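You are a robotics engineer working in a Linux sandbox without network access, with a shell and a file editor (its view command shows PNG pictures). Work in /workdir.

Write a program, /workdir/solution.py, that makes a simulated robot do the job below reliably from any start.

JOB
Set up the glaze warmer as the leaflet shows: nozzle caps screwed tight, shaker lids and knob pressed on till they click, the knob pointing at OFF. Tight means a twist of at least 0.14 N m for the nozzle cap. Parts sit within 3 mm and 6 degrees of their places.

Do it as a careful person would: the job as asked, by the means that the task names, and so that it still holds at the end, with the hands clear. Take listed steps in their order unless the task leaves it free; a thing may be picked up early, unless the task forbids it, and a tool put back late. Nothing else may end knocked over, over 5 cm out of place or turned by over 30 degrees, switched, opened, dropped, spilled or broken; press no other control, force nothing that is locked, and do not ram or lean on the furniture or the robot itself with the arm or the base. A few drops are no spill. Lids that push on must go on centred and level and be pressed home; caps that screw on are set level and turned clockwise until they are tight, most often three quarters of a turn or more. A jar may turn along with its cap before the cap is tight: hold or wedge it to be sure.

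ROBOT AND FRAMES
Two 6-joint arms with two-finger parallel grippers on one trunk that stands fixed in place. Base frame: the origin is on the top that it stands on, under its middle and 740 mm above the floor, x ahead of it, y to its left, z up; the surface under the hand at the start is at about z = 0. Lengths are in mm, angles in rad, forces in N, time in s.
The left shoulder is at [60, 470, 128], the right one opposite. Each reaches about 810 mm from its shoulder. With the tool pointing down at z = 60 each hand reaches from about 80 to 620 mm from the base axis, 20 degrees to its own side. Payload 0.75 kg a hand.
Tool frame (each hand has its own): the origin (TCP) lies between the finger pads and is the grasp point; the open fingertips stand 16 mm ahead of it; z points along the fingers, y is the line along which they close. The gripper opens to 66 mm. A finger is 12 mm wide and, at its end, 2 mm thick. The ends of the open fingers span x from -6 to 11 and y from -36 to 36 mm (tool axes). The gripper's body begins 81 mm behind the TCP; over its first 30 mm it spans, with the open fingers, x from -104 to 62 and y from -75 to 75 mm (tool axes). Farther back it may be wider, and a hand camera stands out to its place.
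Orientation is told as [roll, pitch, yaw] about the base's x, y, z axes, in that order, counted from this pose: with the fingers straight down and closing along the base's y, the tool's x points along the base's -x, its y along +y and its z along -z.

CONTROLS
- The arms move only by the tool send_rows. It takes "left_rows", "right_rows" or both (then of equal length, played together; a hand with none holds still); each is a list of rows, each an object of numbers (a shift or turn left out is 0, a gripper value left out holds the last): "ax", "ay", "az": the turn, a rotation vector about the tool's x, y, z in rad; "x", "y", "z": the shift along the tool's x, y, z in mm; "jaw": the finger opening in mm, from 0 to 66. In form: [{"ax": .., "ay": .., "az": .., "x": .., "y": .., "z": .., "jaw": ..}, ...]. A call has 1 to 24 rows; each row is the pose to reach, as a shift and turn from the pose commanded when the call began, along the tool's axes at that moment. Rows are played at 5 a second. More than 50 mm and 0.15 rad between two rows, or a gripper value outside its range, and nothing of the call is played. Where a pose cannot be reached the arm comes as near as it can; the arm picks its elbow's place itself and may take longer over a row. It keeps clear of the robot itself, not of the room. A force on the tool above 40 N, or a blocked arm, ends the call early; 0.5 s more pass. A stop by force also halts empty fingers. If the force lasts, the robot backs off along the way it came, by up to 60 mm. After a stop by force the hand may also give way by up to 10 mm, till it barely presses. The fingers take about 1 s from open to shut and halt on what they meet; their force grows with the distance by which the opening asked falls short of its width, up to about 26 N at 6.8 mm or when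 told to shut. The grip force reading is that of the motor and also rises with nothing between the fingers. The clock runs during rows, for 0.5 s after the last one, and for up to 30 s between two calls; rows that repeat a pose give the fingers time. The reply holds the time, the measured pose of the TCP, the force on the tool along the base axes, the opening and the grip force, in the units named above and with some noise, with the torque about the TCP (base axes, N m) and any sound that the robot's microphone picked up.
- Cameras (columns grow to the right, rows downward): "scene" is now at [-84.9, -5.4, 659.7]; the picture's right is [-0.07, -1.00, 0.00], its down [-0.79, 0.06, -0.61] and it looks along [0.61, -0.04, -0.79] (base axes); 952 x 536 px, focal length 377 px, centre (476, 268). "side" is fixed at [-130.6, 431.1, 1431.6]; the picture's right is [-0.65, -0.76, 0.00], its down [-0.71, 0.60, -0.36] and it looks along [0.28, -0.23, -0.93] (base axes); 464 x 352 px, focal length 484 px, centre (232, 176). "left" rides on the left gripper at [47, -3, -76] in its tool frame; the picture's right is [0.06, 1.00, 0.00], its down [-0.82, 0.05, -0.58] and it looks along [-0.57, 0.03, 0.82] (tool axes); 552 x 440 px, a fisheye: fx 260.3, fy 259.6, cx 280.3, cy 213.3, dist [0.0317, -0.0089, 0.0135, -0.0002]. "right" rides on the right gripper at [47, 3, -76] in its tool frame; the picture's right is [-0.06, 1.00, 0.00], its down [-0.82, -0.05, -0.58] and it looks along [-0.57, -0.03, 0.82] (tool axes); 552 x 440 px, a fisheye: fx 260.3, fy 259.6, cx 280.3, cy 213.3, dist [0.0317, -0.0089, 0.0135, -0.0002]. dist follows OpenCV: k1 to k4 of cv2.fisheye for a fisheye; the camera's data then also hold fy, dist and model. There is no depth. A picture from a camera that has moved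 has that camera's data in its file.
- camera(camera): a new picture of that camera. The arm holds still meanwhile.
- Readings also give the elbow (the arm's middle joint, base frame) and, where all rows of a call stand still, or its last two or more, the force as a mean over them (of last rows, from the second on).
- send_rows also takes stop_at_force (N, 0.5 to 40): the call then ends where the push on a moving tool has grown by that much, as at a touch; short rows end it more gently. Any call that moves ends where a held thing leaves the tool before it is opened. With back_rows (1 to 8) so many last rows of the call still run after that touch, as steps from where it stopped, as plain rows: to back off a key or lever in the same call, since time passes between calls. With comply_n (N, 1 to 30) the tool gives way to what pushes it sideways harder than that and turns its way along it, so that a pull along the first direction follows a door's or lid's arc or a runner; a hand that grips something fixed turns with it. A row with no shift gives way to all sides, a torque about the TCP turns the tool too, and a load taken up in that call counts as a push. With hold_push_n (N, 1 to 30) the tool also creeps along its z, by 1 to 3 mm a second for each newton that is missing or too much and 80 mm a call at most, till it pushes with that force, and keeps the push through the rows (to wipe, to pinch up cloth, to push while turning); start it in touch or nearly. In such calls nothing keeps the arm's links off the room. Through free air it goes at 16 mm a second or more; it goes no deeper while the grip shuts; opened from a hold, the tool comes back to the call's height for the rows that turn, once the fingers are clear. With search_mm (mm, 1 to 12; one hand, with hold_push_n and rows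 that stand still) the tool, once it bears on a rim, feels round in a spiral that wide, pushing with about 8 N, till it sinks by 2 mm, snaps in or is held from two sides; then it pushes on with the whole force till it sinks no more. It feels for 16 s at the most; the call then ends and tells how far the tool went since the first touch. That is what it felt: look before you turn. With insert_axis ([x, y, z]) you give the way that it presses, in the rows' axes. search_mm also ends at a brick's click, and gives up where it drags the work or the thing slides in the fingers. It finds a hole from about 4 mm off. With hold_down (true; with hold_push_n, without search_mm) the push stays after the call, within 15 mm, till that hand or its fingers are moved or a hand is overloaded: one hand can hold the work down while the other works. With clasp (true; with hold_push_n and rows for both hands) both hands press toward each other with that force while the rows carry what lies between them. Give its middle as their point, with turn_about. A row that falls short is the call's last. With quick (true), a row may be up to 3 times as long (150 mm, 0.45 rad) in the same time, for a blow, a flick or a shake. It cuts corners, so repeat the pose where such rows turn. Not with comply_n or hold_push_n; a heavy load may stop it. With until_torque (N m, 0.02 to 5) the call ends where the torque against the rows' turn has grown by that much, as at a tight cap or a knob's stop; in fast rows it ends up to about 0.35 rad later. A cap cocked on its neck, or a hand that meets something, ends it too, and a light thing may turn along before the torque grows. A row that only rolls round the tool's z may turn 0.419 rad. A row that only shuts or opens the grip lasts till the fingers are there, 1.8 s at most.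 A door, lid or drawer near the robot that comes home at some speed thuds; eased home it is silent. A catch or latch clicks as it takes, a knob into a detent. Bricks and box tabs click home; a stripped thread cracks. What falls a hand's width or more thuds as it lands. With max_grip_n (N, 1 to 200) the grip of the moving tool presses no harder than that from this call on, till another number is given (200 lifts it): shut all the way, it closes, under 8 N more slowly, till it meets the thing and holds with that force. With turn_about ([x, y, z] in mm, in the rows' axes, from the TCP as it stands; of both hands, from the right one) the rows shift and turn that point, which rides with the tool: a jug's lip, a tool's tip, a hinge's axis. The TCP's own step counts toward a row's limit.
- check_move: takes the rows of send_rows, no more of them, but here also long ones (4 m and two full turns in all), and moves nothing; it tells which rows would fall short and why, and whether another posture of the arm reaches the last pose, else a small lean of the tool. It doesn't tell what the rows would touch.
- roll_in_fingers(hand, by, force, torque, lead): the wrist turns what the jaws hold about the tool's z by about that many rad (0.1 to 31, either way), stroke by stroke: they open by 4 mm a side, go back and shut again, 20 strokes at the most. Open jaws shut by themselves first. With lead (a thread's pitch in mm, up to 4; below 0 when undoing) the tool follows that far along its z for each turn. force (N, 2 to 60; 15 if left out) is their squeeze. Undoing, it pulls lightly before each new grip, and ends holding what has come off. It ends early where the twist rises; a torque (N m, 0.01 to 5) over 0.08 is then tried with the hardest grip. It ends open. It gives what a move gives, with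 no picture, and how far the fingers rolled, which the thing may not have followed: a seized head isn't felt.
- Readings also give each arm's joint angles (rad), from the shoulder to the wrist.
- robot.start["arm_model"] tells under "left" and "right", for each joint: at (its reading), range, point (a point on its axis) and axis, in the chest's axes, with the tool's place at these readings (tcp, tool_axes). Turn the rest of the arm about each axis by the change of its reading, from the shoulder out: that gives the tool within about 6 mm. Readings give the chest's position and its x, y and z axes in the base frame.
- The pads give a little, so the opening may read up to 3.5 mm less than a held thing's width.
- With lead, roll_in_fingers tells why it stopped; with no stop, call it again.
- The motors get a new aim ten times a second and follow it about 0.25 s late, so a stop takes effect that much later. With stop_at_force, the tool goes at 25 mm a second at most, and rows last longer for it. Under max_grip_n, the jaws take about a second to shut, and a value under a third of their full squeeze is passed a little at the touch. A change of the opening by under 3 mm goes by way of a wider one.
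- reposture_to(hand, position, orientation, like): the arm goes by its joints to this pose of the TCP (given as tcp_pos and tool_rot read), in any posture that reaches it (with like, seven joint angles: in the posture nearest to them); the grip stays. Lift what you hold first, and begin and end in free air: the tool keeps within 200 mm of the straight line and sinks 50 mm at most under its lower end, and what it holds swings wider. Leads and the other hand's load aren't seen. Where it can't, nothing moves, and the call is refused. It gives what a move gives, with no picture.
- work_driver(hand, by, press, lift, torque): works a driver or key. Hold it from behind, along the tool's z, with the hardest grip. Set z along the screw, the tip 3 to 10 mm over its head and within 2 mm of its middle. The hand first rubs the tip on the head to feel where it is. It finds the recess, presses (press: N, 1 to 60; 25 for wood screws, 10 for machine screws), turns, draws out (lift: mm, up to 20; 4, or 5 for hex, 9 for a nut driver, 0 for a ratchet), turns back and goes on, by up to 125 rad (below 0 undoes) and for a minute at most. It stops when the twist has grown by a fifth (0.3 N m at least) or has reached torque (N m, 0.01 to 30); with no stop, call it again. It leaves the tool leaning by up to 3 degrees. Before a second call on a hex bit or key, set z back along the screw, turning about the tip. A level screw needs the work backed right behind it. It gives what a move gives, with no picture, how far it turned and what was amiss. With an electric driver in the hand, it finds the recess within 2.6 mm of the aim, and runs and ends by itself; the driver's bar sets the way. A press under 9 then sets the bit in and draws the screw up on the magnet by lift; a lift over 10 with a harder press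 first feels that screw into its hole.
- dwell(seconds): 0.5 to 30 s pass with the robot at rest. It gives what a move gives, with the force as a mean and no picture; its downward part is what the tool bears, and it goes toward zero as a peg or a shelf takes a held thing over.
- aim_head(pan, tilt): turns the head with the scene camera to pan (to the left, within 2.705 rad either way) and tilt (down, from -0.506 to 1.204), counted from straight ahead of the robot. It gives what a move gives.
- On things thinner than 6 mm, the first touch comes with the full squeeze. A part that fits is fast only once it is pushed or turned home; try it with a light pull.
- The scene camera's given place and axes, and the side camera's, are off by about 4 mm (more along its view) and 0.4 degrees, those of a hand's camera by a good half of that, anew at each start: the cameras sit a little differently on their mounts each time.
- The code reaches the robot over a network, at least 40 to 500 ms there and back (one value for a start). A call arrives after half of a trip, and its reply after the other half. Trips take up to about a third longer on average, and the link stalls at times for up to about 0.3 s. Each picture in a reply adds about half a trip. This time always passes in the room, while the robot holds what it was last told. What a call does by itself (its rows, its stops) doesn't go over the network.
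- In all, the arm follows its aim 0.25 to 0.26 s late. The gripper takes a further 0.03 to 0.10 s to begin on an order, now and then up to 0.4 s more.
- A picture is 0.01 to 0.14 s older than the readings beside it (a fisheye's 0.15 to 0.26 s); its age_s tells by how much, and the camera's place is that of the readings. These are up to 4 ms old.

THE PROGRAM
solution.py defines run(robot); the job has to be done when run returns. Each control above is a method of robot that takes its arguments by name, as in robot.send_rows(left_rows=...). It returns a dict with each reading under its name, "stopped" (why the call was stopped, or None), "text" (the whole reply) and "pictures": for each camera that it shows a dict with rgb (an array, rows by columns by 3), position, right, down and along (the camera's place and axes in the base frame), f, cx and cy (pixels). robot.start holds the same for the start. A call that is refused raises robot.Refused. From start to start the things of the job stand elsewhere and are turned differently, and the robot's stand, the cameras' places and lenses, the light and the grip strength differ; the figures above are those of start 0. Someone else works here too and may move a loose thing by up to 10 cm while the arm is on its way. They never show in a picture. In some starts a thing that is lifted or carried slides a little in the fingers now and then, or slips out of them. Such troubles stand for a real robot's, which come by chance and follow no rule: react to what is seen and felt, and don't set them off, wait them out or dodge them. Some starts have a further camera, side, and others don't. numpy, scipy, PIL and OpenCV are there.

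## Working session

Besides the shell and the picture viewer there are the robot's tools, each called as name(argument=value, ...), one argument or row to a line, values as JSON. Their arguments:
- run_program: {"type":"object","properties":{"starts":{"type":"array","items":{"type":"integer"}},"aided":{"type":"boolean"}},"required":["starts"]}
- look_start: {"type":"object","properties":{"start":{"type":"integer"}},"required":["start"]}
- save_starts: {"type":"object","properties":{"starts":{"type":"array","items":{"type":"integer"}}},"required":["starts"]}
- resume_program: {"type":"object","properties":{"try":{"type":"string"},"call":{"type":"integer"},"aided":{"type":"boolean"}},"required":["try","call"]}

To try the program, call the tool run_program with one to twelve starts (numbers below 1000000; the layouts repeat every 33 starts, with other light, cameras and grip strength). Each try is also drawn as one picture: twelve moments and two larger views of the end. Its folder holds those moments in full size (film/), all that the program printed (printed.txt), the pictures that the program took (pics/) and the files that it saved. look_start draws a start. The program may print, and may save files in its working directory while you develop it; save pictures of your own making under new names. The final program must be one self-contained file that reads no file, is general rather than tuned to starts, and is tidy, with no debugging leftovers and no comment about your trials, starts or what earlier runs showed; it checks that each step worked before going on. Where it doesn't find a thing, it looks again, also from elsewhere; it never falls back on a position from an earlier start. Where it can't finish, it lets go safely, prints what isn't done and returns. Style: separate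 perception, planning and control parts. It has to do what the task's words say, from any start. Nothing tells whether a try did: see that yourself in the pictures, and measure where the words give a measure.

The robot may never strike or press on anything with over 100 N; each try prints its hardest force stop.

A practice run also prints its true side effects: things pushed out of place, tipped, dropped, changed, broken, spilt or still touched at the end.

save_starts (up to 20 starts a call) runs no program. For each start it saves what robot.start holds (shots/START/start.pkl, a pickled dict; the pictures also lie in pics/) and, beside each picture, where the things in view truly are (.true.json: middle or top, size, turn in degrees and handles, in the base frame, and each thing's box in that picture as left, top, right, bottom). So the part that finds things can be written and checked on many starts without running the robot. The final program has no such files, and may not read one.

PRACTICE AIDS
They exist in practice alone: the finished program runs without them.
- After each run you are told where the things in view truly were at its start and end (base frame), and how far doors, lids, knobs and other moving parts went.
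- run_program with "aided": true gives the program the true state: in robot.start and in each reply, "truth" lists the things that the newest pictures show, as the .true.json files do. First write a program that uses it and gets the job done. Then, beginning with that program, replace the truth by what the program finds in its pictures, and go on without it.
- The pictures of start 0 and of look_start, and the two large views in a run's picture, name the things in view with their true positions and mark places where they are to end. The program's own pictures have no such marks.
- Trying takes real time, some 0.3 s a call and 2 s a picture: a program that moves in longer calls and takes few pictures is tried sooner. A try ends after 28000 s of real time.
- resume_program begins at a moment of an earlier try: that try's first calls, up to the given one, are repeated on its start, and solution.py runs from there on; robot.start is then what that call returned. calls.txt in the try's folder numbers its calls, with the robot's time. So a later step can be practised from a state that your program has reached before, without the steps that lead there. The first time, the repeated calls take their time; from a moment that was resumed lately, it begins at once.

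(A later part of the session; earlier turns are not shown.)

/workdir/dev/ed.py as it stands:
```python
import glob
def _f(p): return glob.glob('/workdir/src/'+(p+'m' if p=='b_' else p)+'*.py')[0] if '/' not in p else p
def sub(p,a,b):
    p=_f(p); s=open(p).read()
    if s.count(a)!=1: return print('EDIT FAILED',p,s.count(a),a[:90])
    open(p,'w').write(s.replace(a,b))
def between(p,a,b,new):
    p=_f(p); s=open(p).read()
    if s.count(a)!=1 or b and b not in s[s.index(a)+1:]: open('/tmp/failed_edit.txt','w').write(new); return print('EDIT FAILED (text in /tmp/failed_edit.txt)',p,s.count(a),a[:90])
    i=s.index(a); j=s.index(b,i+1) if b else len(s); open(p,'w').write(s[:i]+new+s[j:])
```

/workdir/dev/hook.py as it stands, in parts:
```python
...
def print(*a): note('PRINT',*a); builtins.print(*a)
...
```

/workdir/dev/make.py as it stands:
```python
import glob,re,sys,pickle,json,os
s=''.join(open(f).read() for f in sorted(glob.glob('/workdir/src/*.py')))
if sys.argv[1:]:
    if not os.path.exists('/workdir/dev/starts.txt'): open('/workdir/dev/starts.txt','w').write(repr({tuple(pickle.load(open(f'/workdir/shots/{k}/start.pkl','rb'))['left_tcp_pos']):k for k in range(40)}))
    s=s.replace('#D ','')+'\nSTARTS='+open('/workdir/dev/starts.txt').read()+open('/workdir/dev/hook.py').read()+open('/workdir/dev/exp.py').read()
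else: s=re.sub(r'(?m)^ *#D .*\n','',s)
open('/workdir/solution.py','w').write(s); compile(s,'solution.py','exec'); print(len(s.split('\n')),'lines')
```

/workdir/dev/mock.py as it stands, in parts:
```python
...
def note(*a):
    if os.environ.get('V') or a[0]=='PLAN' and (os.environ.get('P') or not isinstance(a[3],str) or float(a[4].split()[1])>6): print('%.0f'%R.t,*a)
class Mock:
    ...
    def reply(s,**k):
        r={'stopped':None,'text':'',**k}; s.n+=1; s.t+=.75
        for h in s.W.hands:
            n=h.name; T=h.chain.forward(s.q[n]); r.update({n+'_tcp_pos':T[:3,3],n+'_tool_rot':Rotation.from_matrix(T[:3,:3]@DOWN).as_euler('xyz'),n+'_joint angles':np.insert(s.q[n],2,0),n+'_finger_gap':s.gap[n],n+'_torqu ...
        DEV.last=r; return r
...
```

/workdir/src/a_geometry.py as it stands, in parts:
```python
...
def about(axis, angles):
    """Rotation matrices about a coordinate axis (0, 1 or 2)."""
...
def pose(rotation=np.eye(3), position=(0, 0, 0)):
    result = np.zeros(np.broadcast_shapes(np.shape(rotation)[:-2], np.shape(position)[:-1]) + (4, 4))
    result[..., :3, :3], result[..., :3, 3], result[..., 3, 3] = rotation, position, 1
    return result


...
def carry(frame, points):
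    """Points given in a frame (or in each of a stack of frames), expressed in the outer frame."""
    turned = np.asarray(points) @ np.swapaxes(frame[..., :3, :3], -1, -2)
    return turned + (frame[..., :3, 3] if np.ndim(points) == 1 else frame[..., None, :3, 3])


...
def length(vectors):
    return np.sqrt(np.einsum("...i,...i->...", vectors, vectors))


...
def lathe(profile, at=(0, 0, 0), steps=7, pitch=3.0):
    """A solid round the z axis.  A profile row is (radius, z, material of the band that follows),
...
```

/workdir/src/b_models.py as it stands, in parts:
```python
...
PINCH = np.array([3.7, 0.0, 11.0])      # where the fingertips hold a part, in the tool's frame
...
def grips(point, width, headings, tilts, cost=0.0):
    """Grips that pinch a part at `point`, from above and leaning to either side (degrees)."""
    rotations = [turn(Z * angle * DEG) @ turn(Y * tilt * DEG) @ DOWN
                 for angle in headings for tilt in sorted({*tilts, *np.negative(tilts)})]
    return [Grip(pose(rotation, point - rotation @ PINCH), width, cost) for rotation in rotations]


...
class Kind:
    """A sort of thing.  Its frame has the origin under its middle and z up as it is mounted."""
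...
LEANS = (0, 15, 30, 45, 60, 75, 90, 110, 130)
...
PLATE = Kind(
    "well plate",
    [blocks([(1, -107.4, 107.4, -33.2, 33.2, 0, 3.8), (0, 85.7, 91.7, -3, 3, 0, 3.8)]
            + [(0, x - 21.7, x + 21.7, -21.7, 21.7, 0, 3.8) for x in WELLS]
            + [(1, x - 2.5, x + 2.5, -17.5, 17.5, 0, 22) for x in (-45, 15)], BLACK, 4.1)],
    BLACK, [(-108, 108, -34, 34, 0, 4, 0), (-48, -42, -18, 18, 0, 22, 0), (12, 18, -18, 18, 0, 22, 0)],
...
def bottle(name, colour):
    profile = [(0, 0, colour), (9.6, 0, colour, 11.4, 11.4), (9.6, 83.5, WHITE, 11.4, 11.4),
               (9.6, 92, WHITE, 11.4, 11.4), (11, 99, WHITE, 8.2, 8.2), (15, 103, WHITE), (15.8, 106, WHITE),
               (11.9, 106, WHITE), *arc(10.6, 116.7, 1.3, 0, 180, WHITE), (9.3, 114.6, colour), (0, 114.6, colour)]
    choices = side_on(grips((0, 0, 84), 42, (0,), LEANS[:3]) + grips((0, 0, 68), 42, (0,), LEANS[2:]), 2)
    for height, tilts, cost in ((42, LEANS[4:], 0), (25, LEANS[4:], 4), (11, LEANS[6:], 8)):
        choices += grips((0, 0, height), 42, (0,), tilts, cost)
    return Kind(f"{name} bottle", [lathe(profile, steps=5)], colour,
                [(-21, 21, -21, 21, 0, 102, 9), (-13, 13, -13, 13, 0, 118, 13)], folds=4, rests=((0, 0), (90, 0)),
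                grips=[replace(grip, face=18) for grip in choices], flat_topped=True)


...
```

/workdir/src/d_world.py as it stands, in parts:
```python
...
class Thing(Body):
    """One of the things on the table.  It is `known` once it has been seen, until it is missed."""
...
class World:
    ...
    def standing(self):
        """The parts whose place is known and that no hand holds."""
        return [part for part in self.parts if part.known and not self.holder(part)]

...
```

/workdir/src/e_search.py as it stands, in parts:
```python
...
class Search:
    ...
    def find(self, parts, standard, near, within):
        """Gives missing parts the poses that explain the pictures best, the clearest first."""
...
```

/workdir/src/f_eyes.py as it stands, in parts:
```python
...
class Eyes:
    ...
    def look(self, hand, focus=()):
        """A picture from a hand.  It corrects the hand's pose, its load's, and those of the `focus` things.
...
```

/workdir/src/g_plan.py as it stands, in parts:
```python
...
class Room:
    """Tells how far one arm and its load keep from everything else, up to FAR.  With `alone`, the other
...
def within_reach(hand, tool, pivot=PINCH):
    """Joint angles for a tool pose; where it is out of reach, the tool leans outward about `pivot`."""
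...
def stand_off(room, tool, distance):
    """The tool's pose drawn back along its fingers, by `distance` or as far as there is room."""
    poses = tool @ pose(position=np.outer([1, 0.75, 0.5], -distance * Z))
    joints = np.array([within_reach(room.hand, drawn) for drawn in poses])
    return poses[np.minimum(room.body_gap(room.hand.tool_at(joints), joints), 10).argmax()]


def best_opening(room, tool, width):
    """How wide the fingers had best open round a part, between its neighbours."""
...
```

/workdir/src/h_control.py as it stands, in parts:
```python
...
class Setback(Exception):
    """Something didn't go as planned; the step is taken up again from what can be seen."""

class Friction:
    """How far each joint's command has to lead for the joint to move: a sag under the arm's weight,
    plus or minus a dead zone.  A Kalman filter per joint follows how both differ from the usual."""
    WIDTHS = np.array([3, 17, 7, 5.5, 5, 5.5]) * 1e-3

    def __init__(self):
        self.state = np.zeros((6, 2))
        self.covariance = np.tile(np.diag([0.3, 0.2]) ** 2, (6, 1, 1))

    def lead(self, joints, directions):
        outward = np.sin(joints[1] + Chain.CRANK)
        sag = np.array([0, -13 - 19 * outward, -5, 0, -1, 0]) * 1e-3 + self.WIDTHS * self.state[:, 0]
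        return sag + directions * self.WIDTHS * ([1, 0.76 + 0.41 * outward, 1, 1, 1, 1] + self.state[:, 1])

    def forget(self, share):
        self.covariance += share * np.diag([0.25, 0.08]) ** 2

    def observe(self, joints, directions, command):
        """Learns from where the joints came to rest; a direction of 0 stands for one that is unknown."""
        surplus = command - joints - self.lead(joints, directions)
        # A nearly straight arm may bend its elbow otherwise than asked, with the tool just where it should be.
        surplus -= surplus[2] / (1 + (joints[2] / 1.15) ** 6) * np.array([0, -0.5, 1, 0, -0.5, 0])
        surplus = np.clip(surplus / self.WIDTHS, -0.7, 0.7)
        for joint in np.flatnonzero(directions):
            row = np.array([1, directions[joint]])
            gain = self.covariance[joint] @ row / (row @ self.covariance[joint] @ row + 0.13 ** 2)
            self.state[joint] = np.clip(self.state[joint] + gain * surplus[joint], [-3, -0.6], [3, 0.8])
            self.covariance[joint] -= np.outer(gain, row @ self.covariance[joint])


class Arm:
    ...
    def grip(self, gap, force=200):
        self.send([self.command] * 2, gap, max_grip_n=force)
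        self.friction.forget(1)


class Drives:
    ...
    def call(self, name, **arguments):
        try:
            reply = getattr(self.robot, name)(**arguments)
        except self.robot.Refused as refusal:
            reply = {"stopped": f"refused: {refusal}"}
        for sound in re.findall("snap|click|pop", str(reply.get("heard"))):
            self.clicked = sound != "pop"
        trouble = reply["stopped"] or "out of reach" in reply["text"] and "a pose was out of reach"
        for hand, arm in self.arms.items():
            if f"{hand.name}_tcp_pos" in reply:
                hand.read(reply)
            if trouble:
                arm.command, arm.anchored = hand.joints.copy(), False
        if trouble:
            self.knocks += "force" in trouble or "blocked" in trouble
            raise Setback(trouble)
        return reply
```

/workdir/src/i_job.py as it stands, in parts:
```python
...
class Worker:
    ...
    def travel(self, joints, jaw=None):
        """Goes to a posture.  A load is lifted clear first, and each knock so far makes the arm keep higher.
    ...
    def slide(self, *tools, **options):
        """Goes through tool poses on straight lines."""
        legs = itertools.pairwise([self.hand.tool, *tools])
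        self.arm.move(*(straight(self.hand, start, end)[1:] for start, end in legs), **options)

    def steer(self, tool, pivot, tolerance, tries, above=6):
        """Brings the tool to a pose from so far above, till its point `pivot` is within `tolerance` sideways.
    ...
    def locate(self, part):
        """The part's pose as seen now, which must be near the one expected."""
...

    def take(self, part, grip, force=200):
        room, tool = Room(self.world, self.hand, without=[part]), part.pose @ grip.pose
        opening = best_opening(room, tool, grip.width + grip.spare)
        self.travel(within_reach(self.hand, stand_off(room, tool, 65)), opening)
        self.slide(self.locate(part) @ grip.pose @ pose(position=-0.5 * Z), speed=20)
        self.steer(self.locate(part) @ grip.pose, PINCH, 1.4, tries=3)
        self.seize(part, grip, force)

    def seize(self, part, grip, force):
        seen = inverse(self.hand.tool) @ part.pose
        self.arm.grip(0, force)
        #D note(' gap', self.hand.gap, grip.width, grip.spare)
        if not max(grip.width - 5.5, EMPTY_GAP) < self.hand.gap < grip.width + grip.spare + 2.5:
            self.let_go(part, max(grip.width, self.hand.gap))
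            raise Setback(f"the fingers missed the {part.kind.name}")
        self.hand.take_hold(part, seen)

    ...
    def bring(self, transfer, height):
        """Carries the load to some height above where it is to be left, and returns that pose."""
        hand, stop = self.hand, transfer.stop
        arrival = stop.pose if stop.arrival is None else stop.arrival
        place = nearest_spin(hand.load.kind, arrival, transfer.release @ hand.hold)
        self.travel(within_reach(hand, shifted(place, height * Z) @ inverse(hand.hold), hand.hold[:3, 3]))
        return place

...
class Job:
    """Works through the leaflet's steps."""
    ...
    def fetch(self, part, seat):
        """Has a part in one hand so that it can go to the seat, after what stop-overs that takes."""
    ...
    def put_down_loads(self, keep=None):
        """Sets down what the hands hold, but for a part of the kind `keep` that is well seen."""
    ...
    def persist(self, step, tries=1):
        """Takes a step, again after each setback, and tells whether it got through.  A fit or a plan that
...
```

```bash
cd /workdir && python3 - <<'EOF'
import sys; sys.path.insert(0,'dev')
from ed import *
sub('b_','''    return Kind(f"{name} bottle", [lathe(profile, steps=5)], colour,''','''    by_neck = grips((0, 0, 112), 24, (0, 24, 66), LEANS[3:7], 14)
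    return Kind(f"{name} bottle", [lathe(profile, steps=5)], colour,''')
sub('b_','''grips=[replace(grip, face=18) for grip in choices], flat_topped=True)''','''grips=[replace(grip, face=18) for grip in choices] + by_neck, flat_topped=True)''')
EOF
python3 dev/why2.py 27 4; INF=8 python3 dev/why2.py 27 4 | tail -8;  python3 dev/why2.py 11 10; python3 dev/why2.py 19 11
```

```text
peak MB 188
strawberry bottle [ 72.3 327.4  20.9] [-9.8 -1.8 -0.0] [276.8  27.3   0.0]
cost foot cant height tilt lean ytilt finger(gap,which) body(gap,which) link q6; obstacles 70
[[  inf  25.9   4.2 112.0  45.0  49.8 -16.8   8.5   0.0  -0.0   0.0  81.3  -0.5]
 [ 21.4  25.5  -4.2 112.0  45.0  49.8  16.8   8.5   0.0  24.5   0.0  86.5   2.6]
 [ 20.8  24.7   4.2 112.0  60.0  37.8 -20.7   7.5   0.0  25.0   0.0 106.1  -0.8]
 [ 21.1  24.2  -4.2 112.0  60.0  37.8  20.7   7.5   0.0  25.0   0.0 109.8   2.4]
 [ 20.8  23.4   4.2 112.0  75.0  28.1 -23.2   7.4   0.0  25.0   0.0 117.9  -1.0]
 [ 12.2  23.0   0.0 112.0  45.0  49.8  24.0   6.6   0.0  25.0   0.0  86.3   2.4]
 [ 21.0  22.9  -4.2 112.0  75.0  28.1  23.2   7.4   0.0  25.0   0.0 117.9   2.1]
 [ 15.3  22.9   0.0 112.0  45.0  49.8 -24.0   6.6   0.0   3.1   0.0  81.6  -0.8]
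 [ 11.0  22.9   0.0 112.0  60.0  37.7 -24.0   6.7   0.0  25.0   0.0 106.3  -0.9]
 [ 14.7  22.9   2.5 112.0  45.0  46.8 -10.1  10.4   0.0   7.3   0.0  87.8  -0.5]
 [ 11.2  22.8   0.0 112.0  60.0  37.7  24.0   6.7   0.0  25.0   0.0 109.7   2.2]
 [ 19.3  22.7   4.2 112.0  45.0  40.9   6.2  11.6   0.0  14.3  69.0  99.7  -0.1]]
[[ 10.2  22.1   0.0 112.0  90.0  24.0 -24.0   8.3   0.0  25.0   0.0 101.6  -1.3]
 [ 10.3  18.4   0.0 112.0  90.0  24.0  24.0   8.3   0.0  22.1  25.0  94.9   1.8]
 [ 10.4  22.6   0.0 112.0  75.0  28.1 -24.0   7.3   0.0  25.0   0.0 117.9  -1.1]
 [ 10.5  10.8   0.0 112.0  60.0  30.0  -0.0  13.7   0.0   7.7  69.0 114.5  -0.5]
 [ 10.6  22.4   0.0 112.0  75.0  28.1  24.0   7.3   0.0  25.0   0.0 117.9   2.0]
 [ 11.0  22.9   0.0 112.0  60.0  37.7 -24.0   6.7   0.0  25.0   0.0 106.3  -0.9]
 [ 11.2  22.8   0.0 112.0  60.0  37.7  24.0   6.7   0.0  25.0   0.0 109.7   2.2]
 [ 11.6  15.3  -2.5 112.0  75.0  17.2 -10.1  11.2   0.0  25.0   0.0  82.6  -1.0]]
[[ 10.4  14.1   0.0 112.0  90.0  24.0 -24.0   8.3   0.0  25.0   0.0 101.6  -1.3]
 [ 10.5  14.6   0.0 112.0  75.0  28.1 -24.0   7.3   0.0  25.0   0.0 117.9  -1.1]
 [ 10.7  14.4   0.0 112.0  75.0  28.1  24.0   7.3   0.0  25.0   0.0 117.9   2.0]
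 [ 11.1  14.9   0.0 112.0  60.0  37.7 -24.0   6.7   0.0  25.0   0.0 106.3  -0.9]
 [ 11.3  14.8   0.0 112.0  60.0  37.7  24.0   6.7   0.0  25.0   0.0 109.7   2.2]
 [ 11.7  10.4   0.0 112.0  90.0  24.0  24.0   8.3   0.0  22.1  25.0  94.9   1.8]
 [ 12.2  15.0   0.0 112.0  45.0  49.8  24.0   6.6   0.0  25.0   0.0  86.3   2.4]
 [ 12.6  12.7   2.5 112.0  75.0  20.6 -13.8  10.0   0.0  25.0   0.0  99.5  -0.9]]
peak MB 188
yellow shaker [ 115.8 -351.3   20.0] [-10.0  -0.9   0.0] [275.0 -22.4  -0.0]
cost foot cant height tilt lean ytilt finger(gap,which) body(gap,which) link q6; obstacles 71
[[  inf  22.2  -4.2  30.0  90.0  62.9  11.8   0.5   3.0 -34.2   0.0  25.3  -0.2]
 [  inf  19.9  -4.2  30.0  90.0  49.8  16.8   2.8   0.0  -2.9   3.0  68.3  -0.4]
 [  inf  17.4  -2.5  30.0  90.0  61.0   7.1   5.9   3.0 -29.1   0.0  36.4  -0.2]
 [  inf  16.1  -4.2  30.0  90.0  37.8  20.7   0.7   0.0  21.8   3.0  85.5  -0.5]
 [  inf  15.1  -2.5  30.0  90.0  46.8  10.1   6.6   0.0   6.4   0.0  76.8  -0.3]
 [  inf  15.1   4.2  30.0  90.0  37.8 -20.7   0.7   0.0  21.7  30.0  82.9   2.6]
 [  inf  12.1  -2.5  30.0  90.0  33.0  12.4   5.4   0.0  25.0   0.0 101.0  -0.4]
 [  inf  11.7  -4.2  30.0  90.0  28.2  23.2  -0.0   0.0  11.3  30.0  72.2  -0.8]
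 [  inf  10.5   4.2  30.0  90.0  28.2 -23.2  -0.0   0.0   8.9  30.0  69.9   2.3]
 [  inf   9.6   0.0  30.0  90.0  60.0   0.0   0.4  68.0 -23.8   0.0  55.7  -0.1]
 [  inf   8.6  -2.5  30.0  90.0  20.7  13.9   4.4  68.0  25.0   0.0  87.9  -0.6]
 [ 16.3   8.4   0.0  30.0  90.0  45.0   0.0   0.3  68.0  13.8   0.0  90.6  -0.1]]
[[ 16.2   6.8   0.0  30.0  90.0  30.0   0.0   0.6  68.0  25.0   0.0 117.7  -0.2]
 [ 16.3   8.4   0.0  30.0  90.0  45.0   0.0   0.3  68.0  13.8   0.0  90.6  -0.1]
 [ 51.4  -1.2  -4.2  36.0 130.0  55.3  32.5  -0.5   0.0   6.5   3.0  56.2  -2.4]
 [  inf  -6.3   0.0  36.0 130.0  48.5  30.0   0.3   0.0  15.7   3.0  60.9  -2.3]
 [  inf  -6.5   0.0  36.0  90.0  30.0 -30.0   1.9   0.0  24.5  69.0 117.9   1.4]
 [  inf  -6.3   0.0  36.0 110.0  35.6 -30.0   0.7   0.0  25.0   0.0  90.2   1.1]
 [  inf  -6.7   0.0  36.0  90.0  30.0  30.0   1.9   0.0  22.4  69.0 117.9  -1.7]
 [  inf  -6.3   0.0  36.0 110.0  35.6  30.0   0.7   0.0  25.0   0.0  94.5  -2.1]]
peak MB 188
blue shaker [ 179.5 -424.4   30.2] [-0.0  0.0 10.0] [321.7 -27.9  -0.0]
cost foot cant height tilt lean ytilt finger(gap,which) body(gap,which) link q6; obstacles 71
[[  inf  12.1   4.2  36.0  60.0  62.8 -11.8  17.6   3.0 -17.9   0.0  37.5   0.2]
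 [  inf  11.4  -4.2  36.0  60.0  62.8  11.7  15.8   3.0 -17.9   0.0  36.7  -0.2]
 [  inf  11.2  -2.5  36.0  60.0  61.0   7.1  14.4  68.0 -12.8   0.0  41.3  -0.1]
 [  inf  10.8  -2.5  36.0  45.0  46.7  10.1  13.9  68.0  -5.4  44.0  75.2  -0.2]
 [  inf  10.5   2.5  36.0  60.0  61.0  -7.1  17.2  68.0 -12.8   0.0  44.1   0.1]
 [ 12.4  10.1   2.5  36.0  45.0  46.8 -10.1  16.4  68.0   2.5  44.0  79.3   0.2]
 [  inf  10.1   0.0  36.0  60.0  60.0  -0.0  15.0  68.0  -7.5   0.0  43.9   0.0]
 [  inf   9.4   0.0  36.0  60.0  60.0  -0.0  17.8  68.0  -7.5   0.0  45.9  -0.0]
 [  inf   9.1   4.2  36.0  45.0  49.8 -16.8  17.9  68.0  -4.0  44.0  71.2   0.4]
 [  inf   9.0   2.5  36.0  60.0  61.0  -7.1  15.8  68.0 -12.8   0.0  41.3   0.2]
 [  8.8   8.9   2.5  36.0  30.0  33.0 -12.4  16.3  68.0  25.0   0.0 111.7   0.3]
 [  9.2   8.7   0.0  36.0  45.0  45.0  -0.0  15.6  68.0   2.0  44.0  78.9   0.1]]
[[  5.7   6.8   0.0  36.0  30.0  30.0  -0.0  14.7  68.0  25.0   0.0 111.1   0.1]
 [  6.4   6.1   0.0  36.0  30.0  30.0  -0.0  16.7  68.0  25.0   0.0 113.1  -0.0]
 [  7.5   4.5   0.0  36.0  15.0  15.0  -0.0  13.8  68.0  14.4  69.0 116.2   0.1]
 [  8.3   3.8   0.0  36.0  15.0  15.0  -0.0  16.1  68.0  16.6  69.0 116.2  -0.0]
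 [  8.8   8.9   2.5  36.0  30.0  33.0 -12.4  16.3  68.0  25.0   0.0 111.7   0.3]
 [  9.2   8.7   0.0  36.0  45.0  45.0  -0.0  15.6  68.0   2.0  44.0  78.9   0.1]
 [  9.2   8.2  -2.5  36.0  30.0  32.9  12.4  13.5  68.0  25.0   0.0 106.0  -0.3]
 [  9.7   8.0   0.0  36.0  45.0  45.0  -0.0  17.8  68.0   2.1  44.0  81.2  -0.0]]
```

```bash
cd /workdir && python3 - <<'EOF'
import sys; sys.path.insert(0,'dev')
from ed import *
sub('h_','''class Friction:''','''class OutOfReach(Setback):
    """The arm has stopped short of a pose, as near to it as it can get."""


class Friction:''')
sub('h_','''            raise Setback(trouble)
''','''            raise Setback(trouble) if reply["stopped"] else OutOfReach(trouble)
''')
between('i_','''    def take(self, part, grip, force=200):''','''    def seize(''','''    def take(self, part, grip, force=200):
        """Grips a part, even if the arm stops just short of the planned pose, as it may next to its own foot."""
        room, tool = Room(self.world, self.hand, without=[part]), part.pose @ grip.pose
        opening = best_opening(room, tool, grip.width + grip.spare)
        self.travel(within_reach(self.hand, stand_off(room, tool, 65)), opening)
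        try:
            self.slide(self.locate(part) @ grip.pose @ pose(position=-0.5 * Z), speed=20)
            self.steer(self.locate(part) @ grip.pose, PINCH, 1.4, tries=3)
        except OutOfReach:
            miss = carry(self.locate(part) @ grip.pose, PINCH) - carry(self.hand.tool, PINCH)
            #D note('PRINT short', miss @ self.hand.tool[:3, :3])
            if length(miss) > 4.5:
                raise
        self.seize(part, grip, force)

''')
EOF
cat > dev/exp.py <<'EOF'
def wanted(seat): return True
def _run(J):
    W=J.world
    for w in J.workers.values(): J.persist(w.unfold,2)
    J.persist(J.survey,2)
    part=min(W.standing(),key=lambda p:min(length((p.centre-h.chain.shoulder)[:2]) for h in W.hands)-p.kind.radius*.3)
    seat=next(s for s in J.seats if s.kind is part.kind)
    if seat.host.kind is PLATE: seat.host=Thing(PLATE,W.warmer.pose@pose(about(2,-np.pi/2),(42.1,0,86)))
    def step():
        seat.tries+=1; J.put_down_loads(keep=seat.kind); t=J.fetch(J.find(seat.kind),seat); w=J.workers[t.hand]; w.bring(t,seat.depth+25); w.look(); print('GOT',seat.label,'try',seat.tries,'support %.2f'%part.support)
    J.persist(step,9)
Job.run=_run
EOF
python3 dev/make.py dev
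```

```text
2966 lines
```

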